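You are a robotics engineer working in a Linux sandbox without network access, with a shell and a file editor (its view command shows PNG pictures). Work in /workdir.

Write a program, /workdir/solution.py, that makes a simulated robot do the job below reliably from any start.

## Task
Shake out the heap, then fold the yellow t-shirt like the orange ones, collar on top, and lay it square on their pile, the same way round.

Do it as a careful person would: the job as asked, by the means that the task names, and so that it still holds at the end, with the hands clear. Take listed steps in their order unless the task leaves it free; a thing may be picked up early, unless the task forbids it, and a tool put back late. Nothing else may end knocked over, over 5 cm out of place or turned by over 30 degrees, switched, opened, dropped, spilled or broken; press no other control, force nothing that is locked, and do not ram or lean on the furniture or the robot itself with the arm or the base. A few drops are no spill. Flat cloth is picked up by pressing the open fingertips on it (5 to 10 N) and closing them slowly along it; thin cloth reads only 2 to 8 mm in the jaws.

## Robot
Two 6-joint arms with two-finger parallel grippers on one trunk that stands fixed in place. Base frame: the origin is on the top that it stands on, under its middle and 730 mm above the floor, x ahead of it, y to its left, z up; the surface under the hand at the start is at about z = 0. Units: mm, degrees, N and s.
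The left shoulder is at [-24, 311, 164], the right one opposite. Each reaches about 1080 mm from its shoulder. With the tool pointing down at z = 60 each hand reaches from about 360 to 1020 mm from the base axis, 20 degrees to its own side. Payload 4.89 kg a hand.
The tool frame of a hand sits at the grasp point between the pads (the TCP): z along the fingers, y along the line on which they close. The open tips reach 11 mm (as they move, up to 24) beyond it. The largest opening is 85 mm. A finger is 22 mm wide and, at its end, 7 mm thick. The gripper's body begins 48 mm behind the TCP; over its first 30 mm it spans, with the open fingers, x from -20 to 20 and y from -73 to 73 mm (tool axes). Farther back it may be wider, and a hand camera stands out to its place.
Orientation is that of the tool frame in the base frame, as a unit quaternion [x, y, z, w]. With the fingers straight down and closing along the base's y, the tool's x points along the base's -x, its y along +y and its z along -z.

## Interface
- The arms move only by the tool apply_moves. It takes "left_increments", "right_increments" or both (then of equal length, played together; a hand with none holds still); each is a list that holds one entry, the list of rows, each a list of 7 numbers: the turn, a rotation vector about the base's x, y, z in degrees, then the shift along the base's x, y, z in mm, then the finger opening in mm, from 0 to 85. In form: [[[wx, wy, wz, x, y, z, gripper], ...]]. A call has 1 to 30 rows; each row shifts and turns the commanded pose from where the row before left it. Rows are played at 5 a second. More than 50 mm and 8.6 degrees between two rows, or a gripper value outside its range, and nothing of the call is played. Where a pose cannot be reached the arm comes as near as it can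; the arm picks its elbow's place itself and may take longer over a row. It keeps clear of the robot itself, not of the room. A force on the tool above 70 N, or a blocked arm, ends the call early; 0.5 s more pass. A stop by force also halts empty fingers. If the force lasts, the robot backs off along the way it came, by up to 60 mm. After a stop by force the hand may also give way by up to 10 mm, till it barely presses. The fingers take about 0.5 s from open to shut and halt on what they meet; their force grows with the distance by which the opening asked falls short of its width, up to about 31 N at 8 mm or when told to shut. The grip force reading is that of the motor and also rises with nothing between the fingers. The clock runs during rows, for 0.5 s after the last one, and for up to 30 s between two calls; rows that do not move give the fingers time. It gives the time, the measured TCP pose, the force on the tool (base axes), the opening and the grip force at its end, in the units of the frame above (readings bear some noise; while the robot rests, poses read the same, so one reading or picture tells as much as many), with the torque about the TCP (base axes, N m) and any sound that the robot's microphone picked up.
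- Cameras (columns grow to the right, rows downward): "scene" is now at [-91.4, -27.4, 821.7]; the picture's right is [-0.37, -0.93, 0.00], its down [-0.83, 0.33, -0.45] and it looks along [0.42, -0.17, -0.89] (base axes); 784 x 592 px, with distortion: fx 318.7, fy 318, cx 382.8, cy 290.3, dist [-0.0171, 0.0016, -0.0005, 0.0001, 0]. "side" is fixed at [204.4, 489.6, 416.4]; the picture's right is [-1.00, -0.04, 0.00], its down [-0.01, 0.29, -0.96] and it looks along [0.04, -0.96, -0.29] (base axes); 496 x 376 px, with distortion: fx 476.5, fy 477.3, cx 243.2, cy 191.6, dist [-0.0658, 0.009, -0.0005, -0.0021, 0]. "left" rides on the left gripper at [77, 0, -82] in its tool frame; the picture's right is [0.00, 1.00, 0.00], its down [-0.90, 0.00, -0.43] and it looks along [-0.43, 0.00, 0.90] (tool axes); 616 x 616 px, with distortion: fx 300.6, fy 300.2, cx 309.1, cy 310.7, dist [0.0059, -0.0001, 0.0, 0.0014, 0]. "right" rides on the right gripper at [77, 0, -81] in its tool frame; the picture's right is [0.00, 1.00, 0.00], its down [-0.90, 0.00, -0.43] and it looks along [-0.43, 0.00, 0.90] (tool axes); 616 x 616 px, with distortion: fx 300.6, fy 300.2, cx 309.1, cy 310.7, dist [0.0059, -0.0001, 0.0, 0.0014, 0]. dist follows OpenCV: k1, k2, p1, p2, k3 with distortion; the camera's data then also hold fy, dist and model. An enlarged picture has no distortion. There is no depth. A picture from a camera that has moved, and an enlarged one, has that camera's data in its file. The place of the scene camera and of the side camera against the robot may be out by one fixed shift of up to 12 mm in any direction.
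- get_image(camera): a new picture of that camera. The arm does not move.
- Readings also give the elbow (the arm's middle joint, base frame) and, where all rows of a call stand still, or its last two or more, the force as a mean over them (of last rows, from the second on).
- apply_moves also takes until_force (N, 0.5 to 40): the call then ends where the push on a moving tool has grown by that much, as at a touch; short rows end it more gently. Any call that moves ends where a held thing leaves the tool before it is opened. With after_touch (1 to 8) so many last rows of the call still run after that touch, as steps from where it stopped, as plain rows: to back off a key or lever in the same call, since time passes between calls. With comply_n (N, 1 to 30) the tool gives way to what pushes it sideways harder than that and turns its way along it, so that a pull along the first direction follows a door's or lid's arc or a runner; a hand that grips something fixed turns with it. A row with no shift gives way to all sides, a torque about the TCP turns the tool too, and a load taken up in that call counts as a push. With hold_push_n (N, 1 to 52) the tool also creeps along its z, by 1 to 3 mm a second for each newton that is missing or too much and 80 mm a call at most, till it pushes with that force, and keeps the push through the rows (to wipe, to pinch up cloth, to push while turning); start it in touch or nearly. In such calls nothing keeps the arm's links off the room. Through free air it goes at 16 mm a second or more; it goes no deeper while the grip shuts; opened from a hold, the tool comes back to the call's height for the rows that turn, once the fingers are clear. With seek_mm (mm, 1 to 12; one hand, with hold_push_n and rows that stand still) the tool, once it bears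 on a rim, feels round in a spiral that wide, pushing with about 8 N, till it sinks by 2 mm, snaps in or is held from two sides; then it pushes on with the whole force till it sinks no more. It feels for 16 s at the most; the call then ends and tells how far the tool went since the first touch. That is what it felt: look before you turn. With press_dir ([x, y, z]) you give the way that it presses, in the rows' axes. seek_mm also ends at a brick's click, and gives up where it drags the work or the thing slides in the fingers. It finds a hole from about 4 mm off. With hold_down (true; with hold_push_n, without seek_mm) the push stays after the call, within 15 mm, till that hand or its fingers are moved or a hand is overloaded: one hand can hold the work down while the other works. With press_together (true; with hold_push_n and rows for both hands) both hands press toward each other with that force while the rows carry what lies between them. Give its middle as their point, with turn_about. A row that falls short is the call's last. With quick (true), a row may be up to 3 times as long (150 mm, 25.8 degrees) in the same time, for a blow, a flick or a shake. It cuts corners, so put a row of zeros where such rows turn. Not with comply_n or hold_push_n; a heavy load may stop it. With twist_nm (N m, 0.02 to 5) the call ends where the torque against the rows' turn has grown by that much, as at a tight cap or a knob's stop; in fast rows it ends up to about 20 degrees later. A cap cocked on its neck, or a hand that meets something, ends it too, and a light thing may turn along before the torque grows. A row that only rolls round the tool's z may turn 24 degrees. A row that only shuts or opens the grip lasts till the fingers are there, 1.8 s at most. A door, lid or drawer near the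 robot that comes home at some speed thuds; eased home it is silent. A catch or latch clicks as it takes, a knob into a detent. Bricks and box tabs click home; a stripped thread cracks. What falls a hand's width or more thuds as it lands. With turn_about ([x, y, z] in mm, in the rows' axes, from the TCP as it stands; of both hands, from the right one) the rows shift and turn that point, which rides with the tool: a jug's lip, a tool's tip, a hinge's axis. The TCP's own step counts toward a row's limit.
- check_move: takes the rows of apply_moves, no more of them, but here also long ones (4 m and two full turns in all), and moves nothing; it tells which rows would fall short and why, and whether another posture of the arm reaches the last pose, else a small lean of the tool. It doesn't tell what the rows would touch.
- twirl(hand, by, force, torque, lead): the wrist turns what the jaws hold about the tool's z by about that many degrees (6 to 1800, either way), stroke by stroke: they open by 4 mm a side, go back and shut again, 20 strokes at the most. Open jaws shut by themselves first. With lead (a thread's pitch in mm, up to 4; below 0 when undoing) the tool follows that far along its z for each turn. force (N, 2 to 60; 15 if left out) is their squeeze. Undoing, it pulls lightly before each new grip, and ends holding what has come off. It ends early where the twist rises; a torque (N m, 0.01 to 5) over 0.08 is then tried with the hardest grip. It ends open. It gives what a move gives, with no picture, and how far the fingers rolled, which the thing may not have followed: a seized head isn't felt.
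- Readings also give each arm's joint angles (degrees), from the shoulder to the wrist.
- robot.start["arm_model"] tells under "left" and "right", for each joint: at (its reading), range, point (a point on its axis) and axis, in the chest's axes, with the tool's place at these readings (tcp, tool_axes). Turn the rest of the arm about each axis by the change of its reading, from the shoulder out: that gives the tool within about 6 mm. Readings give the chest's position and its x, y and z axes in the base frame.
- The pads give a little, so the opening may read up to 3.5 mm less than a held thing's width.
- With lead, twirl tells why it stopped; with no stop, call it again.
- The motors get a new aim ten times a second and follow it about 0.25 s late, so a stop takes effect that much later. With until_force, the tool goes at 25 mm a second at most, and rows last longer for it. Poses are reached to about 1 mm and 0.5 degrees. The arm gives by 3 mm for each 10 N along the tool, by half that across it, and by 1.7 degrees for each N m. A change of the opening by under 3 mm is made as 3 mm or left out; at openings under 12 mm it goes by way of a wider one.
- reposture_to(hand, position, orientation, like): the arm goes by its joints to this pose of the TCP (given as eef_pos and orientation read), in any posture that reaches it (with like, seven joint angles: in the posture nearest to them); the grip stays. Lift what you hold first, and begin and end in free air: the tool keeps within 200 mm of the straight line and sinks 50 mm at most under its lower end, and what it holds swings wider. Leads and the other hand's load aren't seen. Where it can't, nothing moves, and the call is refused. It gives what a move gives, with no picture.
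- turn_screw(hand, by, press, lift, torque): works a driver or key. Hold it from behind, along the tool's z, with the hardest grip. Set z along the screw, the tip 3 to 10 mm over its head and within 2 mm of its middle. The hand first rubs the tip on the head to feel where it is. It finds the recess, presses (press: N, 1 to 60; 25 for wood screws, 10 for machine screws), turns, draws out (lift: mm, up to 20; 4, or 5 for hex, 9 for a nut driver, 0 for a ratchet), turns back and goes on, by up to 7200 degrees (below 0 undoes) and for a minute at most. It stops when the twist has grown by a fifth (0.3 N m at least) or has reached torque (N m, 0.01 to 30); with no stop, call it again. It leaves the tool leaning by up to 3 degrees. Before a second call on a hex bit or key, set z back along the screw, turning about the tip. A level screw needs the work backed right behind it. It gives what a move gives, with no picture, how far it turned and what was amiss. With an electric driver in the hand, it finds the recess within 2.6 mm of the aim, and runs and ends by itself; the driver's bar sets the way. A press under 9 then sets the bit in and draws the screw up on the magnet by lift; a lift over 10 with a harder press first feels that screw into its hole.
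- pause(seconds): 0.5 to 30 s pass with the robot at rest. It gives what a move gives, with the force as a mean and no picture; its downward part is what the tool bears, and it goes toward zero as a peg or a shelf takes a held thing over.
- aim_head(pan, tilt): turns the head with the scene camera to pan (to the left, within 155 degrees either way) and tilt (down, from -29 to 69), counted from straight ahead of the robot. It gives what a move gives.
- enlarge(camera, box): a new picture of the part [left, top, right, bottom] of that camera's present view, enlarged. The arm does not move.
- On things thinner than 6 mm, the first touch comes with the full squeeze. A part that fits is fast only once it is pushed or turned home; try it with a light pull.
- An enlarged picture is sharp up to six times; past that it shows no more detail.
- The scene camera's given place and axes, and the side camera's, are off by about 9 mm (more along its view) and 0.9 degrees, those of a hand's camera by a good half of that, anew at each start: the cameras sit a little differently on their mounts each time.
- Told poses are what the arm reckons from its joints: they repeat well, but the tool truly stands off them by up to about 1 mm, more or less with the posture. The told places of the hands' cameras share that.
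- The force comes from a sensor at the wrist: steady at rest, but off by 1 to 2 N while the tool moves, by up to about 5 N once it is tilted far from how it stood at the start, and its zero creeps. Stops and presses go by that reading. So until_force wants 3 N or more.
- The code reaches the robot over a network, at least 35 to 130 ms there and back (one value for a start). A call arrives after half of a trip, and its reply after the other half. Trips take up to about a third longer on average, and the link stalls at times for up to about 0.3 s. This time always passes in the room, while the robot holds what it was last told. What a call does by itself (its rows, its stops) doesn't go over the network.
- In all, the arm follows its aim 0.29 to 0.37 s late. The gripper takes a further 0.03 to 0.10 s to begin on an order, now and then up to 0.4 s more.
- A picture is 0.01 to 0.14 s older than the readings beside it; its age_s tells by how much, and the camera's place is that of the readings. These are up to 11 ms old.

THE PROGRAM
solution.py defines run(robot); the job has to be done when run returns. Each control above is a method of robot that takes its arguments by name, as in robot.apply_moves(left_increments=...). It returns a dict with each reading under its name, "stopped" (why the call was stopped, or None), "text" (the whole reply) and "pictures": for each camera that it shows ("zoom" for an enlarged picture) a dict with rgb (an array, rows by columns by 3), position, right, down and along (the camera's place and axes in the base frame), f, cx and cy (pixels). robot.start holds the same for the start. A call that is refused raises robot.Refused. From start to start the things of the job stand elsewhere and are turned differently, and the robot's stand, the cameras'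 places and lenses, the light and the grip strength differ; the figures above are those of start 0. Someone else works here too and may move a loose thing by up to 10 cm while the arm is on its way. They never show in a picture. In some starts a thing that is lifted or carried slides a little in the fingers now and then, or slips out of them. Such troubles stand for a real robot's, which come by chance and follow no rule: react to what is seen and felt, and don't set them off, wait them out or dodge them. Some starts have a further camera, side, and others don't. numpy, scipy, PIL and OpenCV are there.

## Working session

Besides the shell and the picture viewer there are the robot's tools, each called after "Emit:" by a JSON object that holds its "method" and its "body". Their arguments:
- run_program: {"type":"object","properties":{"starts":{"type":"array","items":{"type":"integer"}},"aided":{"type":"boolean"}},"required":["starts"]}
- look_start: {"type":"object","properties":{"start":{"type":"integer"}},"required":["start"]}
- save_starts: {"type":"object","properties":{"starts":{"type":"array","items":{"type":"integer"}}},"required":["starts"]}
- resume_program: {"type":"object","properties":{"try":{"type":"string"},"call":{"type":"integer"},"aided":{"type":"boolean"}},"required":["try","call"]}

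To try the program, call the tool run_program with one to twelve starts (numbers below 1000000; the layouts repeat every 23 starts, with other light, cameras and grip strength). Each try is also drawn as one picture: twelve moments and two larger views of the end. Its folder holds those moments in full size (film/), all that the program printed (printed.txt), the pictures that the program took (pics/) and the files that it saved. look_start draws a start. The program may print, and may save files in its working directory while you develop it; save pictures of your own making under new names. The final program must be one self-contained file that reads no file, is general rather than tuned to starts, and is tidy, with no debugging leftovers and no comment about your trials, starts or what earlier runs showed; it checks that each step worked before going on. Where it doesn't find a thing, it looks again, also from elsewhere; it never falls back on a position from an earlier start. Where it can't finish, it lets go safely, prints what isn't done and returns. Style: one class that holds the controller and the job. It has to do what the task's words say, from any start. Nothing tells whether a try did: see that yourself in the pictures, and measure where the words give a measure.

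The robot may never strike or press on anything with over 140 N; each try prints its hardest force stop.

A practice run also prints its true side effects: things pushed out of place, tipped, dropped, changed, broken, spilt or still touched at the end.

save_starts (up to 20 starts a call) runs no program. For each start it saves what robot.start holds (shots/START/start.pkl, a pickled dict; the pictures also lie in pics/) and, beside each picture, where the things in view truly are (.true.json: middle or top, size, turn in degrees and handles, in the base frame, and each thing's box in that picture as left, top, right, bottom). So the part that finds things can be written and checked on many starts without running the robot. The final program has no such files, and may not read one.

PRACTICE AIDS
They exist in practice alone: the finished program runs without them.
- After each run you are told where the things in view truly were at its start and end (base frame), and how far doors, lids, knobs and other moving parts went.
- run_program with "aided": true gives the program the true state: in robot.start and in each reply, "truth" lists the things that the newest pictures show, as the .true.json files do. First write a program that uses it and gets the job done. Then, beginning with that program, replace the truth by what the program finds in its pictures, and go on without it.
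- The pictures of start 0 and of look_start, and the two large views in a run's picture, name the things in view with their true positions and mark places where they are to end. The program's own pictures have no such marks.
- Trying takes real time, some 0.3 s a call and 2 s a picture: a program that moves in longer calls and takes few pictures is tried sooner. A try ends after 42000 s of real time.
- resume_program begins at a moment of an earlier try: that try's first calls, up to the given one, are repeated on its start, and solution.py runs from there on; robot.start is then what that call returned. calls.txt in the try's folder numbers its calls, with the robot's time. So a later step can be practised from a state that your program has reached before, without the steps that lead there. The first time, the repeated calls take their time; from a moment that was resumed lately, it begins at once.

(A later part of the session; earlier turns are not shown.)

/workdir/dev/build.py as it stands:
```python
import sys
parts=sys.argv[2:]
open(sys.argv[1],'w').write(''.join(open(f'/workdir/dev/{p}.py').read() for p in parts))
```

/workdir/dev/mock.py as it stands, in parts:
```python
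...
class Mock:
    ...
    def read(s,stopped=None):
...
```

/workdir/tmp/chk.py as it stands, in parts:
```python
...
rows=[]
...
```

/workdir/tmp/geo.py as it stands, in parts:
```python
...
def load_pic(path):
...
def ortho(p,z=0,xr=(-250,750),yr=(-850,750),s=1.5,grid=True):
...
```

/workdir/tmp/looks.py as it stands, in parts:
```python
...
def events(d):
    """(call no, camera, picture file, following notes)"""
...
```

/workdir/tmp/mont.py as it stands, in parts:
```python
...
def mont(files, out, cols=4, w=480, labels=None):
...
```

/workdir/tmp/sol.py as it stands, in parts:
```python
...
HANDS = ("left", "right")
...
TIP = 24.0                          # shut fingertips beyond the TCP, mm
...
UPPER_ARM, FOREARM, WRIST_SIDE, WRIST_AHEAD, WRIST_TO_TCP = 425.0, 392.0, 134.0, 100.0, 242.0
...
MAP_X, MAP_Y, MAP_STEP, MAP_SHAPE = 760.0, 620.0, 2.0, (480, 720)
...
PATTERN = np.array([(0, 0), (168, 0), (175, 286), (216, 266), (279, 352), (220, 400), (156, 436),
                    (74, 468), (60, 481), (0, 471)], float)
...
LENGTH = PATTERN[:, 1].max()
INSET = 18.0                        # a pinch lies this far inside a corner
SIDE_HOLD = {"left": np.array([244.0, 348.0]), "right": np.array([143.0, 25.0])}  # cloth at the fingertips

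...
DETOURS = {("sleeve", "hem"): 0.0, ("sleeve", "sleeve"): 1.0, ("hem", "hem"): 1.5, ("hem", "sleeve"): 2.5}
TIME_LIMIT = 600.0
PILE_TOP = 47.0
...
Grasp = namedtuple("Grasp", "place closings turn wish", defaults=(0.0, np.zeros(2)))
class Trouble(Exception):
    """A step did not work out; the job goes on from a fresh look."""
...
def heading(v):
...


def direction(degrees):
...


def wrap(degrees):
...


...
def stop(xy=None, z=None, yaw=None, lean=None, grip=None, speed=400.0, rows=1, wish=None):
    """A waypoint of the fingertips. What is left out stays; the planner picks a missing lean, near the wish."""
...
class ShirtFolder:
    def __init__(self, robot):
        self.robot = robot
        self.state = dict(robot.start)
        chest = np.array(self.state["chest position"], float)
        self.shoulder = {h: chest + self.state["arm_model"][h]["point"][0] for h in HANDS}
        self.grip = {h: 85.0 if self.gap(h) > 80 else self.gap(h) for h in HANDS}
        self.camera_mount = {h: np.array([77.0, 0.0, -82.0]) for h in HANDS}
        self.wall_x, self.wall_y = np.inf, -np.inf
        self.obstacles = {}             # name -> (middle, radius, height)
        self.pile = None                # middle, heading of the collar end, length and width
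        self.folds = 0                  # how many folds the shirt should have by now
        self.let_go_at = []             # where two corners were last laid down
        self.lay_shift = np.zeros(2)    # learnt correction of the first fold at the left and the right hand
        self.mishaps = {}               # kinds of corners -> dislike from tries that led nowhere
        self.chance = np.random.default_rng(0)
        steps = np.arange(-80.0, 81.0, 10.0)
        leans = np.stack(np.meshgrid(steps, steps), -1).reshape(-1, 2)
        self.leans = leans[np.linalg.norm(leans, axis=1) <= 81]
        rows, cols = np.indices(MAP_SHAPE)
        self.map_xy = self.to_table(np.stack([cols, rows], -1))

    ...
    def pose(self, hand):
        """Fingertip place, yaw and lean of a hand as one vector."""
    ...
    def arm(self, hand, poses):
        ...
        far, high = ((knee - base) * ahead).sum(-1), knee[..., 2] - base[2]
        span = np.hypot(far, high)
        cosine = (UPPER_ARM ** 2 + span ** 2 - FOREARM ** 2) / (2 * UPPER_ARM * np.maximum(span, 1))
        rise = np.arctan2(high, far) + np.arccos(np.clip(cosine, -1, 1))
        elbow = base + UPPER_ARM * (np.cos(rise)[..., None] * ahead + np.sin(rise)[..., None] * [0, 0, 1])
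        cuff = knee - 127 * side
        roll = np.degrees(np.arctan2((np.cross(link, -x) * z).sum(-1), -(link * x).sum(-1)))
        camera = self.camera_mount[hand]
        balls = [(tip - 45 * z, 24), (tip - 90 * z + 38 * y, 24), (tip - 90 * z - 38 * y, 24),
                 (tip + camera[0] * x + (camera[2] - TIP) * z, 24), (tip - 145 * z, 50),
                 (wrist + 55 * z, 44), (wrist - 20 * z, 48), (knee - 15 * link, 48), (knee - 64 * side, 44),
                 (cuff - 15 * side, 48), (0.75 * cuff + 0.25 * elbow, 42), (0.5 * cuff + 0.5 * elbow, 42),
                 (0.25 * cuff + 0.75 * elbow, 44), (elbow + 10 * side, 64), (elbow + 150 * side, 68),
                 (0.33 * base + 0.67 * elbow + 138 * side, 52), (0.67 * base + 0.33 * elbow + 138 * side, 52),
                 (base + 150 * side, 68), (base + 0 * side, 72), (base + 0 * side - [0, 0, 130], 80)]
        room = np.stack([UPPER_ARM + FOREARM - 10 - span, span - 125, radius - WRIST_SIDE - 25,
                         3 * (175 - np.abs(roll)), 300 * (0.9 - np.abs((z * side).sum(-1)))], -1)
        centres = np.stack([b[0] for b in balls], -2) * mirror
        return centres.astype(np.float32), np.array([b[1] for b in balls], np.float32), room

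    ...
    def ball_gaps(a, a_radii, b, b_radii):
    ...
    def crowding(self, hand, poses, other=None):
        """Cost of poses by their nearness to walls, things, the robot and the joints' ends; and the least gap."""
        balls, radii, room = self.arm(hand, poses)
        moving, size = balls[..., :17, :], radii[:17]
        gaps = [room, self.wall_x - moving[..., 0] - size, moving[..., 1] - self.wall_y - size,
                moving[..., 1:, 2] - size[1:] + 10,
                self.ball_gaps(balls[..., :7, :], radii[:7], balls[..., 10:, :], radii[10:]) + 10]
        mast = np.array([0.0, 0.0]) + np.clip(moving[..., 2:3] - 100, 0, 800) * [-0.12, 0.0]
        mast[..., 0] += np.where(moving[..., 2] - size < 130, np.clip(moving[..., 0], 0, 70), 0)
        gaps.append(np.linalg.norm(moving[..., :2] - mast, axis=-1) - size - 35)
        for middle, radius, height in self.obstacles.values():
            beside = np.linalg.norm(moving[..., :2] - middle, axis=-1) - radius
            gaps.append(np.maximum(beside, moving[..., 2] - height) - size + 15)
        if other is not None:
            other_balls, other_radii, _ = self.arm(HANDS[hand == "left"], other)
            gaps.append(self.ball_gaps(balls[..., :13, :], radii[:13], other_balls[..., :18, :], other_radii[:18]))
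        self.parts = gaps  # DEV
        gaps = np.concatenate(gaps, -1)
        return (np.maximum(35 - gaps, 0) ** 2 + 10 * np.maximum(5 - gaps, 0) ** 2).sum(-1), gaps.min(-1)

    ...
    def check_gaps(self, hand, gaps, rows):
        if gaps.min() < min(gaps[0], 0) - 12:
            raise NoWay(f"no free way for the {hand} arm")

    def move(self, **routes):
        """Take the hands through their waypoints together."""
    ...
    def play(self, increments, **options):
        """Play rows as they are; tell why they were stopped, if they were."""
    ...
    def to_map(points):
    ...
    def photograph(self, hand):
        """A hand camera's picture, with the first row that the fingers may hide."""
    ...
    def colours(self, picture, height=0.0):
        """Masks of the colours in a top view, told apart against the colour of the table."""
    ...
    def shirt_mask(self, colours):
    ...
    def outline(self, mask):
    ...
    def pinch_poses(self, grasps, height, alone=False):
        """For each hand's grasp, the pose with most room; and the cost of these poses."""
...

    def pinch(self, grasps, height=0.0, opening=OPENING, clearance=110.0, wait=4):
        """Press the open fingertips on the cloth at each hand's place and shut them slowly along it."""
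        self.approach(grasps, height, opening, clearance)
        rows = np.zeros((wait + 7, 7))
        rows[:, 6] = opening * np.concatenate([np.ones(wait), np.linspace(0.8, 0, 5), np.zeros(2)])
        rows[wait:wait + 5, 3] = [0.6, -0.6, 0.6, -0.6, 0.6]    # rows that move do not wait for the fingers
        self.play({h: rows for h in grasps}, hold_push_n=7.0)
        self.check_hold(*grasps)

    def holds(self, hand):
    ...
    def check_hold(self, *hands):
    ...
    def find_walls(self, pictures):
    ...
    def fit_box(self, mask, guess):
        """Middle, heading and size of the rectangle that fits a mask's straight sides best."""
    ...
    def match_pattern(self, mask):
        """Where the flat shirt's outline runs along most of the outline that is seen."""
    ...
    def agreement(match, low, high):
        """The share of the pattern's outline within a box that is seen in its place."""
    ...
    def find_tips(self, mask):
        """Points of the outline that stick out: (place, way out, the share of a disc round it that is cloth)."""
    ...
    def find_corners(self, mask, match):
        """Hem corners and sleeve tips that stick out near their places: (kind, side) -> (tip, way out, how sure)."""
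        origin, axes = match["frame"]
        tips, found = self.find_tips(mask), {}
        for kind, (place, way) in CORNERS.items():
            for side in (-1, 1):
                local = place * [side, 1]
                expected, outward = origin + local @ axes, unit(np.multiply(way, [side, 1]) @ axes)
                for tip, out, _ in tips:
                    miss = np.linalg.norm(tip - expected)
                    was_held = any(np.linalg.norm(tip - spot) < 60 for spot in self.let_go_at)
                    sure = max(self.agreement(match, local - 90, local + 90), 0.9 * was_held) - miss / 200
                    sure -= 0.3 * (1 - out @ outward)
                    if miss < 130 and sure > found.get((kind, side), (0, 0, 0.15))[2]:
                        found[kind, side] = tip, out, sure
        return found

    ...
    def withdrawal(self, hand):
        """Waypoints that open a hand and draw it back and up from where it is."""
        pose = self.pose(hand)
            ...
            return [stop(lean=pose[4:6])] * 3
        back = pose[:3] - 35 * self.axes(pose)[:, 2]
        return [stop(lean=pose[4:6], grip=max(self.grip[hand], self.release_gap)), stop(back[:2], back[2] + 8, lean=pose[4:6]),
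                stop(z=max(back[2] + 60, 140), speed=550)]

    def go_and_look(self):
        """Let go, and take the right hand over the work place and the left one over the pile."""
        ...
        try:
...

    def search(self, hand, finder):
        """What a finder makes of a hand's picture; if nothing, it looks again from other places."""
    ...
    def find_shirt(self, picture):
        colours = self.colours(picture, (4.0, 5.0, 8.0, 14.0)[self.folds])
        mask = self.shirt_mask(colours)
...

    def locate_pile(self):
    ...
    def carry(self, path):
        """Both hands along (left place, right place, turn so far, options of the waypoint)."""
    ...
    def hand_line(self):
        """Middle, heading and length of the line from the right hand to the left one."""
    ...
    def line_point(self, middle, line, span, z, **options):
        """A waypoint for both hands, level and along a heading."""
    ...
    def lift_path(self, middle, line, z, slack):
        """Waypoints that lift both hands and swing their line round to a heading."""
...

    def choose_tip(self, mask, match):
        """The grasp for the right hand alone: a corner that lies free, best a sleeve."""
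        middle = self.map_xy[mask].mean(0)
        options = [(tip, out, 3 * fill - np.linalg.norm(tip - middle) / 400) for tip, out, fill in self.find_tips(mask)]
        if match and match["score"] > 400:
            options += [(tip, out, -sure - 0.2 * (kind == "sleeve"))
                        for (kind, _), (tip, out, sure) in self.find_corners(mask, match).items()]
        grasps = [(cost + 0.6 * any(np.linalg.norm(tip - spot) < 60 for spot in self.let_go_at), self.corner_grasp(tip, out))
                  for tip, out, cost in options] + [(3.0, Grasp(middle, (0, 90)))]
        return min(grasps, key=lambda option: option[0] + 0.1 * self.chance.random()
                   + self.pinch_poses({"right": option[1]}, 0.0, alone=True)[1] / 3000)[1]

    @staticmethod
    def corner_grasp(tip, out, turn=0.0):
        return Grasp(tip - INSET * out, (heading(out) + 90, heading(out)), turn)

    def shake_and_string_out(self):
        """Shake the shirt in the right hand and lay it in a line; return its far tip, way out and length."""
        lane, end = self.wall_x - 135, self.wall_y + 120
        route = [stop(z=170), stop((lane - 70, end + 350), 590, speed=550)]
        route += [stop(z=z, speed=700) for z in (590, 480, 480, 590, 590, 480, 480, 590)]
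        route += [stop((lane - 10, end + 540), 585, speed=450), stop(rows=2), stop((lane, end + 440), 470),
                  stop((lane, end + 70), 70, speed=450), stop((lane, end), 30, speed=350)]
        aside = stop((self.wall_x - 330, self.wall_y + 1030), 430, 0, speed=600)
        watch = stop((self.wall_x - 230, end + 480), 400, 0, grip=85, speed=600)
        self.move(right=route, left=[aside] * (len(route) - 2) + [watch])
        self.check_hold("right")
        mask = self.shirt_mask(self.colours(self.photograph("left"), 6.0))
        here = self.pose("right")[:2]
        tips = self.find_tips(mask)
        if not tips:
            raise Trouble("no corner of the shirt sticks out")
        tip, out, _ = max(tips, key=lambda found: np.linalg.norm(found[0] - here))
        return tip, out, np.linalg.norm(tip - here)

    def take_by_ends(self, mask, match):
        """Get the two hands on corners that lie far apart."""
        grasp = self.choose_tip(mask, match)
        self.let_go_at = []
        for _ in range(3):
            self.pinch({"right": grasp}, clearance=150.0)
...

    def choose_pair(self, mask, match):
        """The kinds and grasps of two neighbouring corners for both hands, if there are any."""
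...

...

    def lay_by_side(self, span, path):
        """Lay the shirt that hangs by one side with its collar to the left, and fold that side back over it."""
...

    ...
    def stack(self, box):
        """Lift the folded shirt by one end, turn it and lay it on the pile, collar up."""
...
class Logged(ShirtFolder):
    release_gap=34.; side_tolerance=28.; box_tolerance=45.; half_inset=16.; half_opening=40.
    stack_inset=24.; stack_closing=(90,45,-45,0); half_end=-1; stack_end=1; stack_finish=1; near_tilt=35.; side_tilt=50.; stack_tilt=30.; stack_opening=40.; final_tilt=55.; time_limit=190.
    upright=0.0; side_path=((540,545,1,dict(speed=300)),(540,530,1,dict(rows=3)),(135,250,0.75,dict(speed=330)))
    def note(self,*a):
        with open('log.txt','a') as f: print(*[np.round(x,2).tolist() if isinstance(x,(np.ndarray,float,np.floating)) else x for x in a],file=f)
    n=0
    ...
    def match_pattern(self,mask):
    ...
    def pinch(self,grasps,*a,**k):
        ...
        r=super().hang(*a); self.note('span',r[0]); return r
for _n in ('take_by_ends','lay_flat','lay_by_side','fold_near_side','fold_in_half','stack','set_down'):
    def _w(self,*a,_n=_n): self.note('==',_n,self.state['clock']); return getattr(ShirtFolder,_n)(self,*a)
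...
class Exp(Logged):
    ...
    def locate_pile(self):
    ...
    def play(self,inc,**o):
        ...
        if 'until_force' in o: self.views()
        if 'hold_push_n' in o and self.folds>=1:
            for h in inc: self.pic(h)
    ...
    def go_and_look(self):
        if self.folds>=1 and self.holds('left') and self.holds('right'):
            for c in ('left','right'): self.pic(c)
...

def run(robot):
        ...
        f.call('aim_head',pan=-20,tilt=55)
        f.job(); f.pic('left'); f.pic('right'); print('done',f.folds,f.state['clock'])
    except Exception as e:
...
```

```bash
cd /workdir && cat > tmp/chk2.py <<'EOF'
from chk import *
names=['joint','wallx','wally','table','self','mast','arm']
res=collections.defaultdict(list); okmin=[]
for f,c,p in rows:
    P={}
    for h in c['hands']:
        f.crowding(h,p[h],p[m.HANDS[h=='left']]); P[h]=dict(zip(names,f.parts))
    ms=re.findall(r'(left|right) hand would fall short: [^(]*\(row (\d+): ([^;]*);',c['text'])
    first=min([int(x[1]) for x in ms],default=21)
    for h in c['hands']:
        for n in ('joint','self','mast','arm'):
            g=P[h][n][:first]; i,j=np.unravel_index(g.argmin(),g.shape); res['ok '+n].append((g.min(),j))
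    for h,i,why in ms:
        i=int(i)
        if i>first or h not in P: continue
        g={n:(P[h][n][i].min(),int(P[h][n][i].argmin())) for n in ('joint','self','mast','arm')}
        n=min(g,key=lambda k:g[k][0]); j=g[n][1]
        res[why[:36]].append((round(float(g[n][0])),n,divmod(j,18) if n=='arm' else divmod(j,10) if n=='self' else j,h,p[h][i].round().astype(int).tolist(),len(c['hands'])))
for k,v in res.items():
    if k.startswith('ok'): print(k,np.percentile([x[0] for x in v],[0,1,5,10]).round(), collections.Counter(int(x[1]) for x in v if x[0]<-10).most_common(5))
    else:
        print(k,len(v),np.percentile([x[0] for x in v],[5,25,50,75,95,100]).round())
        by=collections.defaultdict(list)
        for x in v: by[x[1],x[2]].append(x[0])
        print('   ',[(a,len(b),int(np.median(b)),max(b)) for a,b in sorted(by.items(),key=lambda t:-len(t[1]))[:14]])
        print('   worst',sorted(v,key=lambda x:-x[0])[:5])
EOF
python3 tmp/chk2.py
```

```text
ok joint [-28. -19.  -7.  -1.] [(2, 24), (0, 13), (4, 2)]
ok self [-3. 23. 52. 74.] []
ok mast [-72. -49. -33. -23.] [(6, 43), (7, 37), (3, 36), (14, 31), (0, 14)]
ok arm [-84. -35.  -6.   2.] [(73, 3), (22, 3), (40, 3), (74, 3), (75, 3)]
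the arm would meet the other arm 435 [-41. -22.  -8.   6.  30. 148.]
    [(('mast', 7), 37, -14, 14), (('arm', (3, 17)), 26, -4, 22), (('arm', (6, 14)), 19, -3, 24), (('arm', (0, 17)), 18, 12, 40), (('arm', (6, 16)), 17, -13, 4), (('arm', (6, 15)), 17, 1, 20), (('arm', (2, 17)), 15, 1, 29), (('joint', 0), 15, -3, 44), (('arm', (6, 7)), 14, -25, 6), (('arm', (1, 17)), 13, 8, 43), (('arm', (6, 4)), 12, -23, 6), (('arm', (3, 16)), 12, -1, 18), (('arm', (4, 6)), 10, -25, -11), (('arm', (7, 6)), 9, -31, 6)]
   worst [(148, 'arm', (12, 4), 'right', [313, -525, 95, 56, -30, -4], 2), (143, 'self', (6, 0), 'right', [599, -223, 13, -46, 0, -10], 2), (141, 'arm', (12, 6), 'right', [496, -373, 143, 32, 4, 26], 2), (138, 'arm', (12, 6), 'right', [489, -188, 275, -43, -19, -26], 2), (119, 'arm', (7, 9), 'right', [550, 71, 323, -82, 5, 9], 2)]
joint 3 at its end (1 is at the shou 66 [-38. -31. -25. -18. -14. -11.]
    [(('joint', 0), 64, -25, -11), (('arm', (1, 4)), 1, -30, -30), (('arm', (4, 2)), 1, -31, -31)]
   worst [(-11, 'joint', 0, 'left', [381, -48, 458, 49, -36, 7], 2), (-13, 'joint', 0, 'left', [163, -59, 497, 8, -6, 36], 1), (-14, 'joint', 0, 'right', [214, 332, 281, -90, -7, -11], 1), (-14, 'joint', 0, 'left', [512, -271, 170, 103, -13, 4], 1), (-14, 'joint', 0, 'left', [497, 280, 506, -53, -42, 46], 1)]
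the arm can't take that pose from th 6 [-36. -36. -34. -30. -28. -28.]
    [(('joint', 2), 6, -33, -28)]
   worst [(-28, 'joint', 2, 'left', [-6, 404, 478, -121, -19, 26], 1), (-29, 'joint', 2, 'right', [104, -154, 263, 92, -7, 37], 1), (-32, 'joint', 2, 'right', [77, -538, 325, 67, -13, -59], 1), (-35, 'joint', 2, 'right', [255, -314, 461, 86, 17, 15], 1), (-36, 'joint', 2, 'left', [156, 467, 366, -20, 2, 30], 1)]
the arm would meet the robot's body 233 [-66. -44. -22.  14.  36.  61.]
    [(('mast', 14), 36, -26, 21), (('joint', 1), 26, 16, 25), (('joint', 2), 25, 12, 61), (('mast', 6), 24, -51, -22), (('mast', 4), 15, -48, -12), (('mast', 3), 13, -43, -18), (('mast', 7), 13, -54, -37), (('self', (0, 7)), 11, 36, 48), (('mast', 0), 10, -45, -6), (('self', (3, 7)), 9, 10, 41), (('self', (0, 8)), 8, 45, 53), (('mast', 1), 8, -33, -2), (('mast', 2), 8, -27, -6), (('mast', 13), 6, -22, 22)]
   worst [(61, 'joint', 2, 'right', [172, -308, 172, 75, -10, -9], 1), (55, 'self', (2, 7), 'left', [201, 365, 136, -22, -21, 1], 1), (53, 'self', (0, 8), 'left', [177, 452, 127, -45, -29, 21], 1), (50, 'self', (0, 8), 'right', [128, -338, 170, -85, -11, -28], 1), (49, 'self', (0, 8), 'right', [158, -391, 169, 42, -33, -13], 1)]
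joint 6 at its end (1 is at the shou 49 [-38. -13. -10.  -6.   3.   5.]
    [(('joint', 3), 37, -10, 5), (('mast', 6), 3, -34, -27), (('mast', 7), 3, -11, -7), (('mast', 2), 2, -29, -18), (('mast', 14), 1, -15, -15), (('joint', 0), 1, -23, -23), (('mast', 5), 1, -54, -54), (('joint', 1), 1, 4, 4)]
   worst [(5, 'joint', 3, 'right', [372, -538, 126, 126, 30, -10], 1), (4, 'joint', 1, 'right', [198, -561, 44, 121, -10, -13], 1), (3, 'joint', 3, 'left', [156, -141, 30, 129, -15, -27], 1), (2, 'joint', 3, 'left', [77, -144, 550, 117, -10, -21], 1), (2, 'joint', 3, 'right', [240, 99, 65, -124, 10, -2], 1)]
```

```bash
cd /workdir && cat > tmp/chk3.py <<'EOF'
from chk import *
from scipy.optimize import minimize
B=[];first=[];why=[];mov=[];room=[]
for f,c,p in rows:
    ms=re.findall(r'(left|right) hand would fall short: [^(]*\(row (\d+): ([^;]*);',c['text'])
    k=min([int(x[1]) for x in ms],default=21); w=[x[2] for x in ms if int(x[1])==k]
    a={h:f.arm(h,p[h]) for h in m.HANDS}
    B.append([a[h][0] for h in m.HANDS]); room.append([a[h][2] for h in m.HANDS]); first.append(k); why.append(w[0] if w else ''); mov.append([h in c['hands'] for h in m.HANDS]); r0=a['left'][1]
B=np.array(B); first=np.array(first); room=np.array(room); N=len(B)
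arm=np.array(['other arm' in w for w in why]); body=np.array(['body' in w for w in why])
okB=B[np.arange(N),:,first-1]; badB=B[np.arange(N),:,np.minimum(first,20)]
D=lambda a,b:np.linalg.norm(a[...,:,None,:]-b[...,None,:,:],axis=-1)
def arm_gap(X,r): return (D(X[:,0],X[:,1])-r[:,None]-r).reshape(len(X),-1)
def soft(g,t=4.): mn=g.min(1); return mn-t*np.log(np.exp(-(g-mn[:,None])/t).sum(1))*0
dok,dbad=D(okB[:,0],okB[:,1]),D(badB[arm][:,0],badB[arm][:,1])
def la(r):
    s=r[:,None]+r; a=(dok-s).reshape(N,-1).min(1); b=(dbad-s).reshape(len(dbad),-1).min(1); return a,b
def loss(r):
    a,b=la(r); return (np.minimum(a+0,0)**2).sum()*.3+(np.minimum(np.maximum(b+3,0),45)**2).sum()+1.0*((r-r0)**2).sum()
r=minimize(loss,r0+5.,method='Powell').x; a,b=la(r)
print('radii',r0.astype(int).tolist()); print('fit  ',r.round().astype(int).tolist()); print('ok',np.percentile(a,[0,1,5,10]).round(),'bad',np.percentile(b,[50,75,90,95,99,100]).round())
for i in np.argsort(-b)[:8]:
    j=np.where(arm)[0][i]; g=dbad[i]-r[:,None]-r; print(round(b[i]),divmod(int(g.argmin()),20),mov[j],[rows[j][2][h][first[j]].round().astype(int).tolist() for h,mv in zip(m.HANDS,mov[j]) if mv])
# body: which balls are near what
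print('body')
for j in np.where(body)[0][:0]: pass
np.savez('/workdir/tmp/chk.npz',okB=okB,badB=badB,body=body,r=r,r0=r0,okroom=room[np.arange(N),:,first-1],badroom=room[np.arange(N),:,np.minimum(first,20)])
def bodygap(X,q,r,rm):
    mast=np.stack([q[0]+q[1]/100*np.clip(X[...,2]-100,0,800),0*X[...,2]],-1)
    g1=np.linalg.norm(X[...,:2]-mast,axis=-1)-r-q[2]
    g2=np.sqrt(np.maximum(np.abs(X[...,0]-q[3])-q[4],0)**2+np.maximum(X[...,2]-q[5],0)**2)-r
    g3=(D(X[...,:10,:],X[...,17:,:])-r[:10,None]-q[6:9]).reshape(X.shape[:2]+(-1,))
    g4=(D(X[...,:7,:],X[...,10:17,:])-r[:7,None]-r[10:17]-q[9]).reshape(X.shape[:2]+(-1,))
    parts=[g1[...,:18],g2[...,:10]+q[12],g3,g4,rm[...,1:2]-q[10],rm[...,2:3]-q[11]]
    return np.stack([p.reshape(len(X),-1).min(1) for p in parts],1)
z=np.load('/workdir/tmp/chk.npz'); ok,bad,okr,badr=okB,badB[body],z['okroom'],z['badroom'][body]
q0=np.array([0,-12,20,20,30,30,70,72,80,0,10,0,100.])
def lb(q): return bodygap(ok,q,r,okr),bodygap(bad,q,r,badr)
def loss2(q):
    a,b=lb(q); return (np.minimum(a.min(1),0)**2).sum()*.3+(np.minimum(np.maximum(b.min(1)+3,0),45)**2).sum()+.05*((q-q0)**2).sum()
q=minimize(loss2,q0,method='Powell',options=dict(maxfev=3000)).x; a,b=lb(q)
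print(q.round(1).tolist()); print('ok',np.percentile(a.min(1),[0,1,5,10]).round(),'bad',np.percentile(b.min(1),[50,75,90,95,99,100]).round(),collections.Counter(b.argmin(1).tolist()))
for i in np.argsort(-b.min(1))[:10]:
    j=np.where(body)[0][i]; print(b[i].round().astype(int).tolist(),mov[j],[rows[j][2][h][first[j]].round().astype(int).tolist() for h,mv in zip(m.HANDS,mov[j]) if mv])
EOF
time python3 tmp/chk3.py
```

```text
radii [24, 24, 24, 24, 50, 44, 48, 48, 44, 48, 42, 42, 44, 64, 68, 52, 52, 68, 72, 80]
fit   [42, 28, 24, 16, 39, 44, 51, 47, 38, 49, 28, 46, 44, 64, 100, 55, 56, 93, 72, 80]
ok [-49. -30.  -9.  -2.] bad [-20.  -9.   2.   5.  11.  16.]
16 (3, 14) [True, True] [[304, -241, 390, 32, -1, 3], [573, -533, 289, -16, 2, 6]]
15 (14, 3) [False, True] [[81, 35, 461, -86, 21, -16]]
15 (0, 14) [True, False] [[134, -279, 512, 61, -44, -34]]
13 (17, 1) [False, True] [[218, 197, 184, 49, 28, 21]]
11 (6, 0) [True, False] [[315, -123, 234, 62, -38, 38]]
10 (14, 6) [False, True] [[123, 111, 188, -5, 9, -10]]
10 (0, 17) [True, False] [[129, -215, 237, -55, -18, -27]]
9 (17, 0) [False, True] [[170, 266, 249, -73, -9, 57]]
body
[13.1, -25.9, 16.1, 20.0, 30.0, 30.0, 95.4, 94.1, 80.0, 19.7, 10.0, -24.9, 100.0]
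ok [-42. -27.  -9.  -1.] bad [-15.  -6.   3.   9.  27.  95.] Counter({0: 132, 2: 93, 3: 7})
[167, 404, 153, 95, 174, 286] [True, False] [[425, 571, 73, -80, -14, 70]]
[167, 362, 86, 123, 104, 188] [True, False] [[345, 509, 153, 39, -2, 56]]
[29, 133, 163, 75, 184, 288] [True, False] [[21, -158, 71, -29, -18, -37]]
[22, 646, 352, 139, 450, 288] [False, True] [[-6, 109, 580, -48, 17, 28]]
[17, 126, 234, 123, 253, 287] [False, True] [[-33, 79, 67, -112, -46, 6]]
[12, 130, 341, 137, 398, 286] [True, False] [[84, -27, 69, 53, 27, 36]]
[12, 166, 70, 111, 90, 159] [False, True] [[46, -53, 95, 45, 6, 17]]
[12, 84, 65, 100, 86, 196] [True, False] [[-13, 54, 11, 60, 6, -11]]
[166, 284, 11, 107, 161, 86] [False, True] [[172, -308, 172, 75, -10, -9]]
[11, 133, 136, 130, 175, 241] [True, False] [[19, 91, 62, -34, -18, 10]]
real	0m11.791s
user	0m11.910s
sys	0m0.060s
```

```bash
cd /workdir && cp dev/job.py dev/job_old.py && python3 - <<'EOF'
s=open('dev/ctl.py').read()
old=s[s.index("        balls = [(tip - 45 * z, 24)"):s.index("        room = np.stack(")]
new='''        balls = [(tip - 45 * z, 28), (tip - 90 * z + 38 * y, 26), (tip - 90 * z - 38 * y, 26),
                 (tip + camera[0] * x + (camera[2] - TIP) * z, 24), (tip - 145 * z, 48),
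                 (wrist + 55 * z, 44), (wrist - 20 * z, 50), (knee - 15 * link, 48), (knee - 64 * side, 44),
                 (cuff - 15 * side, 48), (0.75 * cuff + 0.25 * elbow, 42), (0.5 * cuff + 0.5 * elbow, 44),
                 (0.25 * cuff + 0.75 * elbow, 44), (elbow + 10 * side, 64), (elbow + 150 * side, 102),
                 (0.33 * base + 0.67 * elbow + 138 * side, 58), (0.67 * base + 0.33 * elbow + 138 * side, 58),
                 (base + 150 * side, 98), (base + 0 * side, 96), (base + 0 * side - [0, 0, 130], 82)]
'''
s=s.replace(old,new)
s=s.replace("UPPER_ARM + FOREARM - 10 - span, span - 125, radius - WRIST_SIDE - 25,\n                         3 * (175 - np.abs(roll))","UPPER_ARM + FOREARM - span, span - 135, radius - WRIST_SIDE - 10,\n                         3 * (172 - np.abs(roll))")
old=s[s.index("        gaps = [room, self.wall_x"):s.index("        for middle, radius, height in self.obstacles")]
new='''        gaps = [room, self.wall_x - moving[..., 0] - size, moving[..., 1] - self.wall_y - size,
                moving[..., 1:, 2] - size[1:] + 10,
                np.concatenate([self.ball_gaps(balls[..., :7, :], radii[:7], balls[..., 10:17, :], radii[10:17]) - 20,
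                                self.ball_gaps(balls[..., :10, :], radii[:10], balls[..., 17:, :], radii[17:])], -1)]
        mast = [8.0, 0.0] + np.clip(moving[..., 2:3] - 100, 0, 800) * [-0.16, 0.0]
        gaps.append(np.linalg.norm(moving[..., :2] - mast, axis=-1) - size - 22)
'''
s=s.replace(old,new)
s=s.replace("gaps.append(self.ball_gaps(balls[..., :13, :], radii[:13], other_balls[..., :18, :], other_radii[:18]))","gaps.append(self.ball_gaps(balls[..., :15, :], radii[:15], other_balls[..., :18, :], other_radii[:18]) - 3)")
s=s.replace("if gaps.min() < min(gaps[0], 0) - 12:","if gaps.min() < min(gaps[0], 0) - 6:")
s=s.replace('''        rows = np.zeros((wait + 7, 7))
        rows[:, 6] = opening * np.concatenate([np.ones(wait), np.linspace(0.8, 0, 5), np.zeros(2)])
        rows[wait:wait + 5, 3] = [0.6, -0.6, 0.6, -0.6, 0.6]    # rows that move do not wait for the fingers
''','''        rows = np.zeros((wait + 5, 7))
        rows[:, 6] = opening * np.concatenate([np.ones(wait), np.linspace(0.8, 0, 5)])
''')
open('dev/ctl.py','w').write(s)
EOF
python3 dev/build.py tmp/sol.py head ctl survey match job log ids e4; cat > tmp/chk4.py <<'EOF'
from chk import *
ok=[];bad=[]
for f,c,p in rows:
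    ms=re.findall(r'(left|right) hand would fall short: [^(]*\(row (\d+): ([^;]*);',c['text']); k=min([int(x[1]) for x in ms],default=21)
    g=np.min([f.crowding(h,p[h],p[m.HANDS[h=='left']])[1] for h in c['hands']],0)
    ok.append(g[:k].min())
    if k<21: bad.append(g[k])
print(np.percentile(ok,[0,1,5,10,25]).round(),np.percentile(bad,[25,50,75,90,95,99]).round())
f=rows[0][0]
print(f.crowding('right',np.array([[473,-360,37,-66,40,-8.],[191,-523,421,53,-7,0]]),np.array([[365,5,48,-93,40,0.],[203,-37,420,-70,1,-54]]))[1])
EOF
python3 tmp/chk4.py; grep -h "hold_push" -A1 runs/006_start0/log.txt 2>/dev/null | head -6 | cut -c1-150
```

```text
[-85. -51. -35. -25. -11.] [-34. -22. -12.  -3.   5.  17.]
[-9.03187561 -7.9823761 ]
#10 t=28.7 real=383 apply_moves [5] {'hold_push_n': 7.0} 
      right [526, -246, 2, -85, 0, 0] F [-1.5, -0.6, 7.3] gap 5.3
--
#17 t=45.6 real=360 apply_moves [5] {'hold_push_n': 7.0} 
      right [435, -55, 3, -81, 0, 0] F [1.9, -0.7, 6.6] gap 4.3
```

```bash
cd /workdir && python3 - <<'EOF'
s=open('dev/ctl.py').read()
s=s.replace('''        rows = np.zeros((wait + 5, 7))
        rows[:, 6] = opening * np.concatenate([np.ones(wait), np.linspace(0.8, 0, 5)])
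''','''        rows = np.zeros((wait + 5 + self.trail, 7))
        rows[:wait + 5, 6] = opening * np.concatenate([np.ones(wait), np.linspace(0.8, 0, 5)])
        rows[wait:wait + 5, 3] = [0.6, -0.6, 0.6, -0.6, 0.6]    # rows that move do not wait for the fingers
''')
open('dev/ctl.py','w').write(s)

s=open('dev/head.py').read()
a=s.index('SIDE_HOLD ='); b=s.index('TIME_LIMIT =')
s=s[:a]+'''HEM, REACH = PATTERN[1, 0], PATTERN[:, 0].max()    # from the middle line to a hem corner and to a sleeve's tip
PLEAT = 18.0                        # this much cloth stands up between the fingers

'''+s[b:]
open('dev/head.py','w').write(s)

s=open('dev/job_old.py').read()
head=s[:s.index('    def choose_tip(self')]
head=head.replace('''        back = pose[:3] - 35 * self.axes(pose)[:, 2]
        return [stop(lean=pose[4:6], grip=max(self.grip[hand], self.release_gap)), stop(back[:2], back[2] + 8, lean=pose[4:6]),
                stop(z=max(back[2] + 60, 140), speed=550)]''','''        back = pose[:3] - 25 * self.axes(pose)[:, 2]
        return [stop(lean=pose[4:6], grip=max(self.grip[hand], self.release_gap), rows=2), stop(back[:2], back[2] + 15, wish=pose[4:6]),
                stop(z=max(back[2] + 70, 140), speed=550)]''')
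head=head.replace("colours = self.colours(picture, (4.0, 5.0, 8.0, 14.0)[self.folds])","colours = self.colours(picture, 9.0 if self.sides_folded else 4.0)")
body='''    def choose_tip(self, mask, match):
        """The grasp for the right hand alone: best a hem corner, which is likely the tip that hung lowest."""
        middle = self.map_xy[mask].mean(0)
        options = [(tip, out, 3 * fill - np.linalg.norm(tip - middle) / 400) for tip, out, fill in self.find_tips(mask)]
        if self.lowest_tip is not None:
            options = [(tip, out, cost - (np.linalg.norm(tip - self.lowest_tip) < 70)) for tip, out, cost in options]
        if match and match["score"] > 450:
            options += [(tip, out, -1.6 * sure) for (kind, _), (tip, out, sure) in self.find_corners(mask, match).items()
                        if kind == "hem"]
        grasps = [(cost, self.corner_grasp(tip, out)) for tip, out, cost in options] + [(3.0, Grasp(middle, (0, 90)))]
        return min(grasps, key=lambda option: option[0] + 0.1 * self.setbacks * self.chance.random()
                   + self.pinch_poses({"right": option[1]}, 0.0, alone=True)[1] / 4000)[1]

    @staticmethod
    def corner_grasp(tip, out, turn=0.0):
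        return Grasp(tip - INSET * out, (heading(out) + 90, heading(out)), turn)

    def shake_and_string_out(self):
        """Shake the shirt in the right hand and lay it in a line; return its far tip, way out and length."""
        lane, end = self.wall_x - 135, self.wall_y + 120
        route = [stop(z=170), stop((lane - 70, end + 350), 590, speed=550)]
        route += [stop(z=z, speed=700) for z in (590, 480, 480, 590, 590, 480, 480, 590)]
        route += [stop((lane - 10, end + 540), 585, speed=450), stop(rows=2), stop((lane, end + 440), 470),
                  stop((lane, end + 70), 70, speed=450), stop((lane, end), 30, speed=350)]
        aside = stop((self.wall_x - 330, self.wall_y + 1030), 430, 0, speed=600)
        watch = stop((self.wall_x - 230, end + 480), 400, 0, grip=85, speed=600)
        self.move(right=route, left=[aside] * (len(route) - 2) + [watch])
        self.check_hold("right")
        mask = self.shirt_mask(self.colours(self.photograph("left"), 6.0))
        here = self.pose("right")[:2]
        tips = self.find_tips(mask)
        if not tips:
            raise Trouble("no corner of the shirt sticks out")
        tip, out, _ = max(tips, key=lambda found: np.linalg.norm(found[0] - here))
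        return tip, out, np.linalg.norm(tip - here)

    def shake_out(self, mask, match):
        """Shake the shirt by one tip after another till it hangs full length, then lay it out by both ends."""
        grasp, self.lowest_tip = self.choose_tip(mask, match), None
        for enough in (485, 485, 460, 420):
            self.pinch({"right": grasp}, clearance=150.0)
            tip, out, length = self.shake_and_string_out()
            grasp = self.corner_grasp(tip, out)
            if length > enough:
                break
            self.move(right=self.withdrawal("right"), left=[stop((self.wall_x - 330, self.wall_y + 1030), 430)])
        else:
            raise Trouble("the shirt stays tangled")
        self.pinch({"left": grasp})
        self.lay_out(self.wall_y + 410, 1, 330.0)
        self.lowest_tip = self.pose("left")[:2]

    def hang(self, middle, height):
        """Lift the shirt with both hands and pull it taut between them; return their span."""
        self.carry(self.lift_path(middle, 90.0, height, 15.0))
        rows = np.zeros((20, 7))
        for _ in range(2):
            rows[:, 4] = min(5.0, (600 - self.hand_line()[2]) / 40)
            if self.play({"left": rows, "right": -rows}, until_force=3.5) or self.hand_line()[2] > 590:
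                break
        self.check_hold(*HANDS)
        return self.hand_line()[2] - 12

    def lay_out(self, y, way, drop):
        """Hang the shirt from both hands, shake it and draw it out over the table, away from the robot or toward it."""
        height, middle = drop + 60, self.wall_x - 250
        span = self.hang(np.array([middle, y]), height)
        near, far = max(self.wall_x - 450, 215), self.wall_x - 70
        first, last = (near, far)[::way]
        path = [(middle, height + dz, 700, 1) for dz in (0, -90, -90, 0, 0)]
        path += [(first, height, 350, 1), (first, min(far - near + 20, drop + 25), 250, 3),
                 (last - 50 * way, 70, 330, 1), (last, 20, 250, 1)]
        self.carry([self.line_point(np.array([x, y]), 90.0, span, z, speed=speed, rows=rows) for x, z, speed, rows in path])

    # ---------------------------------------------------------------- folding

    def half_width(self):
        """From the shirt's middle line to where its sides are folded."""
        return float(np.clip(self.pile[2][1] / 2 + 4, 98, 112))

    def work_y(self):
        """The middle of a shirt that lies across before the robot, beside the pile."""
        return float(np.clip(self.pile[0][1] - 385, self.wall_y + 330, self.wall_y + 450))

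    def edge_point(self, mask, place, out):
        """Where the cloth ends on the line through a place, going outward."""
        points = place + np.outer(np.arange(-30.0, 31.0), out)
        cols, rows = np.clip(np.rint(self.to_map(points)).astype(int), 0, np.subtract(MAP_SHAPE[::-1], 1)).T
        return points[np.flatnonzero(mask[rows, cols]).max()] if mask[rows, cols].any() else place

    def side_hold(self, mask, match):
        """Grasps at the shoulder and the hem of one side, if both lie free.

        Also tells whether both are on the fold line (else the hem is taken by its corner), and toward
        which x the sleeve will hang once the hands are side by side.
        """
        if not match or match["score"] < 450:
            return None
        (origin, axes), half = match["frame"], self.half_width()
        corners, best, least = self.find_corners(mask, match), None, 3.0
        across = heading(axes[0])
        for side in (-1, 1):
            shoulder_seen = self.agreement(match, (30 * side, 420), (180 * side, 490))
            hem_seen = self.agreement(match, (50 * side, -5), (160 * side, 5))
            seam_seen = self.agreement(match, (160 * side, 15), (180 * side, 200))
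            on_line = min(hem_seen, seam_seen) > 0.6
            if shoulder_seen < 0.5 or not (on_line or ("hem", side) in corners):
                continue
            shoulder = origin + np.array([side * half, np.interp(half, *PATTERN[7:4:-1].T)]) @ axes
            shoulder = self.edge_point(mask, shoulder, axes[1]) - self.edge_inset * axes[1]
            closings = (across, across - 20, across + 20) + (() if on_line else (across - 50, across + 50, across + 90))
            if on_line:
                hem = self.edge_point(mask, origin + side * half * axes[0], -axes[1]) + self.edge_inset * axes[1]
                ends, sure = [Grasp(shoulder, closings), Grasp(hem, closings)], hem_seen + 1
            else:
                tip, out, sure = corners["hem", side]
                ends = [Grasp(shoulder, closings), self.corner_grasp(tip, out)]
            for left, right in (ends, ends[::-1]):
                turn = wrap(90 - heading(left.place - right.place))
                if abs(turn) > 120:
                    continue
                grasps = {"left": left._replace(turn=turn), "right": right._replace(turn=turn)}
                cost = 3 - shoulder_seen - sure + self.pinch_poses(grasps, 0.0)[1] / 6000
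                if cost < least:
                    best, least = (grasps, on_line, 1 if side * direction(across + turn)[0] > 0 else -1), cost
        return best

    def fold_sides(self, way):
        """Held along one fold line, the near sleeve hangs behind; lay down the other one and the body over it."""
        width, y = 2 * self.half_width(), self.work_y()
        crease = self.wall_x - 95 - (width if way < 0 else 0)
        drop = REACH + width / 2 - PLEAT
        turning = width - PLEAT - self.z_depth
        back = width + self.z_back
        first = np.array([crease - way * (back - (drop - turning) - 25), y])
        span = self.hang(first, drop + 25)
        path = [(back - (drop - turning) - 15, drop + 10, 200, 1), (back, turning, self.z_speed, 1), (back, turning, 200, 2),
                (back - 60, turning - 35, self.z_speed, 1), (PLEAT + 45, 62, self.z_speed, 1), (PLEAT + 4, 14, 150, 1)]
        self.sides_folded = True
        self.carry([self.line_point(np.array([crease - way * behind, y]), 90.0, span, z, speed=speed, rows=rows)
                    for behind, z, speed, rows in path])

    def find_strip(self, mask, motif):
        """Middle, heading of the collar and size of the shirt, if it lies face up with both sides folded under well."""
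        middle, angle, size = self.fit_box(mask, 90.0)
        if motif.sum() < 300:
            return None
        if (self.map_xy[motif].mean(0) - middle) @ direction(angle) < 0:
            angle = wrap(angle + 180)
        local = (self.outline(mask) - middle) @ np.stack([direction(angle), direction(angle + 90)], 1)
        jutting = (np.abs(local) - size / 2).max(0)
        self.note("box", middle, angle, size, jutting)
        if (np.abs(size - [LENGTH - 10, 2 * self.half_width()]) < self.box_tolerance).all() and (jutting < self.box_tolerance).all():
            return middle, angle, size
        return None

    # ---------------------------------------------------------------- stacking

    def stack(self, strip):
        """Lift the shirt by its waist, so that it hangs in two halves, and lay it on the pile, collar up."""
        self.locate_pile()
        waist, collar, (length, width) = strip
        middle, angle, _ = self.pile
        turn = wrap(angle - collar)
        grasps = {hand: Grasp(waist + side * (width / 2 - self.waist_inset) * direction(collar + 90), (collar,), turn)
                  for hand, side in zip(HANDS, (1, -1))}
        self.pinch(grasps, 3.0, self.waist_opening, wait=5)
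        start, line, span = self.hand_line()
        ahead, drop = direction(angle), length / 2 - PLEAT
        top = PILE_TOP + drop + 30
        end = middle - (length / 4 - PLEAT) * ahead
        first = end + (drop + self.pile_lead) * ahead
        above = start + self.peel * direction(collar)
        path = [self.line_point(start + (above - start) * 0.2, line, span, 50, speed=200),
                self.line_point(above, line, span + 3, drop + 15, speed=260)]
        path += [self.line_point(above + part * (first - above), line + part * wrap(angle + 90 - line), span + 3,
                                 top, speed=260) for part in (0.25, 0.5, 0.75, 1.0)]
        path += [self.line_point(first, angle + 90, span + 3, top - 30, rows=3),
                 self.line_point(end + 50 * ahead, angle + 90, span + 3, PILE_TOP + 66, speed=200, wish=self.final_tilt * ahead),
                 self.line_point(end, angle + 90, span + 3, PILE_TOP + self.final_z, speed=130, wish=self.final_tilt * ahead)]
        self.stacked = True
        self.carry(path)

    # ---------------------------------------------------------------- the job

    def set_down(self):
        """Bring whatever the hands still hold down to the table."""
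        held = [h for h in HANDS if self.holds(h) and self.pose(h)[2] > 120]
        if len(held) == 2:
            span, y = self.hand_line()[2] - 10, self.wall_y + 410
            self.carry([self.line_point(np.array([self.wall_x - back, y]), 90.0, span, z) for back, z in ((290, 330), (130, 30))])
        elif held:
            hand, other = held[0], HANDS[held[0] == "left"]
            self.move(**{other: self.withdrawal(other) + [stop((self.wall_x - 300, self.wall_y + (1030, 150)[hand == "left"]), 430)]})
            self.move(**{hand: [stop((self.wall_x - 200, self.wall_y + 520)), stop((self.wall_x - 160, self.wall_y + 360), 40)]})

    def next_step(self):
        """Look at the shirt and do what it needs next; tell whether the job is done."""
        self.go_and_look()
        if self.pile is None:
            self.locate_pile()
        mask, motif = self.search("right", self.find_shirt)
        strip = self.find_strip(mask, motif) if self.sides_folded else None
        if strip:
            self.stack(strip)
            return True
        self.sides_folded = False
        match = self.match_pattern(mask)
        hold = self.side_hold(mask, match) if self.spreads < 3 else None
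        if hold is None:
            self.spreads = 0
            self.shake_out(mask, match)
            return False
        grasps, on_line, way = hold
        origin, axes = match["frame"]
        face_up = (np.linalg.norm(self.map_xy[motif] - origin - 325 * axes[1], axis=1) < 90).sum() > 25
        self.note("hold", on_line, way, face_up)
        self.spreads += 1
        self.lowest_tip = None
        self.pinch(grasps)
        if on_line and face_up:
            self.fold_sides(way)
        else:
            self.lay_out(self.work_y(), way if face_up else -way, REACH + self.half_width() - PLEAT)
        return False

    def job(self):
        self.find_walls([self.robot.start["pictures"][h] for h in HANDS])
        while self.state["clock"] < self.time_limit:
            try:
                if self.next_step():
                    break
            except Trouble as trouble:
                self.note("TROUBLE", str(trouble))
                self.setbacks += 1
                if self.setbacks > 8:
                    break
                try:
                    self.set_down()
                except Trouble as trouble:
                    self.note("TROUBLE in set_down", str(trouble))
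        self.go_and_look()
'''
open('dev/job.py','w').write(head+body)
s=open('dev/ctl.py').read()
a=s.index("        self.folds = 0 "); b=s.index("        self.chance =")
s=s[:a]+'''        self.lowest_tip = None          # where the tip that last hung lowest was laid down
        self.sides_folded = self.stacked = False
        self.spreads = self.setbacks = 0
'''+s[b:]
open('dev/ctl.py','w').write(s)
s=open('dev/match.py').read()
s=s.replace('''                    was_held = any(np.linalg.norm(tip - spot) < 60 for spot in self.let_go_at)
                    sure = max(self.agreement(match, local - 90, local + 90), 0.9 * was_held) - miss / 200
''','''                    sure = max(self.agreement(match, local - 90, local + 90), 0.6) - miss / 200
''')
open('dev/match.py','w').write(s)
s=open('dev/log.py').read()
a=s.index("    release_gap=34."); b=s.index("    def note(")
s=s[:a]+'''    release_gap=34.; box_tolerance=45.; time_limit=190.; trail=1; edge_inset=16.
    z_depth=15.; z_back=10.; z_speed=200.; waist_inset=18.; waist_opening=40.; pile_lead=35.; peel=0.; final_tilt=20.; final_z=20.
'''+s[b:]
a=s.index("    def choose_pair"); b=s.index("    def pinch(")
s=s[:a]+s[b:]
s=s.replace("('take_by_ends','lay_flat','lay_by_side','fold_near_side','fold_in_half','stack','set_down')","('shake_out','lay_out','fold_sides','stack','set_down')")
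open('dev/log.py','w').write(s)
s=open('dev/e4.py').read()
a=s.index("    def lay_by_side"); b=s.index("    def go_and_look")
s=s[:a]+s[b:]
s=s.replace("if 'hold_push_n' in o and self.folds>=1:","if 'hold_push_n' in o and len(inc)==2:").replace("self.folds>=1 and self.holds","self.sides_folded and self.holds").replace("print('done',f.folds,","print('done',f.stacked,")
s=s[:s.index("MA=dict")]+"VARIANTS={}\n"
open('dev/e4.py','w').write(s)
EOF
python3 dev/build.py tmp/sol.py head ctl survey match job log ids e4
cat > tmp/holds.py <<'EOF'
from looks import *
import sol as m, json
class R: pass
def folder(s):
    r=R(); r.start=pickle.load(open(f'/workdir/shots/{s}/start.pkl','rb')); f=m.Logged(r); f.note=lambda *a:None
    L=json.load(open('/workdir/dev/layouts.json'))[str(int(s)%23)]; f.wall_x,f.wall_y=L['wall']; f.pile=(np.array(L['pile'][:2],float),L['pile'][2],np.array([230,202.])); f.obstacles['pile']=(f.pile[0],145.,47.)
    return f
if __name__=='__main__':
    ims=[];lab=[];xr=(80,680);yr=(-680,200); P=lambda p:(int((yr[1]-p[1])/1.6),int((xr[1]-p[0])/1.6))
    for run in sys.argv[1].split(','):
      for d in sorted(glob.glob(f'/workdir/runs/{run}_start*')):
        s=d.split('start')[-1]; f=folder(s)
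        for e in events(d):
            if e['cam']!='right' or not e['file'] or not any(n.startswith('match') for n in e['notes']): continue
            p=load_pic(e['file']); p['last_row']=440
            try: mask,motif=f.find_shirt(p)
            except m.Trouble as t: print(s,e['t'],t); continue
            match=f.match_pattern(mask)
            if not match or match['score']<float(sys.argv[2]): continue
            h=f.side_hold(mask,match); im=ortho(p,4,xr,yr,1.6,False); o,A=match['frame']
            for q,ok in zip(o+match['points']@A,match['fits']): cv2.circle(im,P(q),2,(0,255,0) if ok else (0,0,200),-1)
            face=(np.linalg.norm(f.map_xy[motif]-o-325*A[1],axis=1)<90).sum()
            if h:
                for k,g in h[0].items(): cv2.circle(im,P(g.place),9,(0,0,255) if k=='right' else (255,0,0),3)
            ims.append(im); lab.append(f"{s} t{e['t']:.0f} {match['score']:.0f} {h and (bool(h[1]),h[2])} f{face}")
    mont(ims,'/workdir/tmp/m1.png',6,325,lab)
EOF
cd tmp && python3 holds.py 008 440
```

```text
(no output)
```

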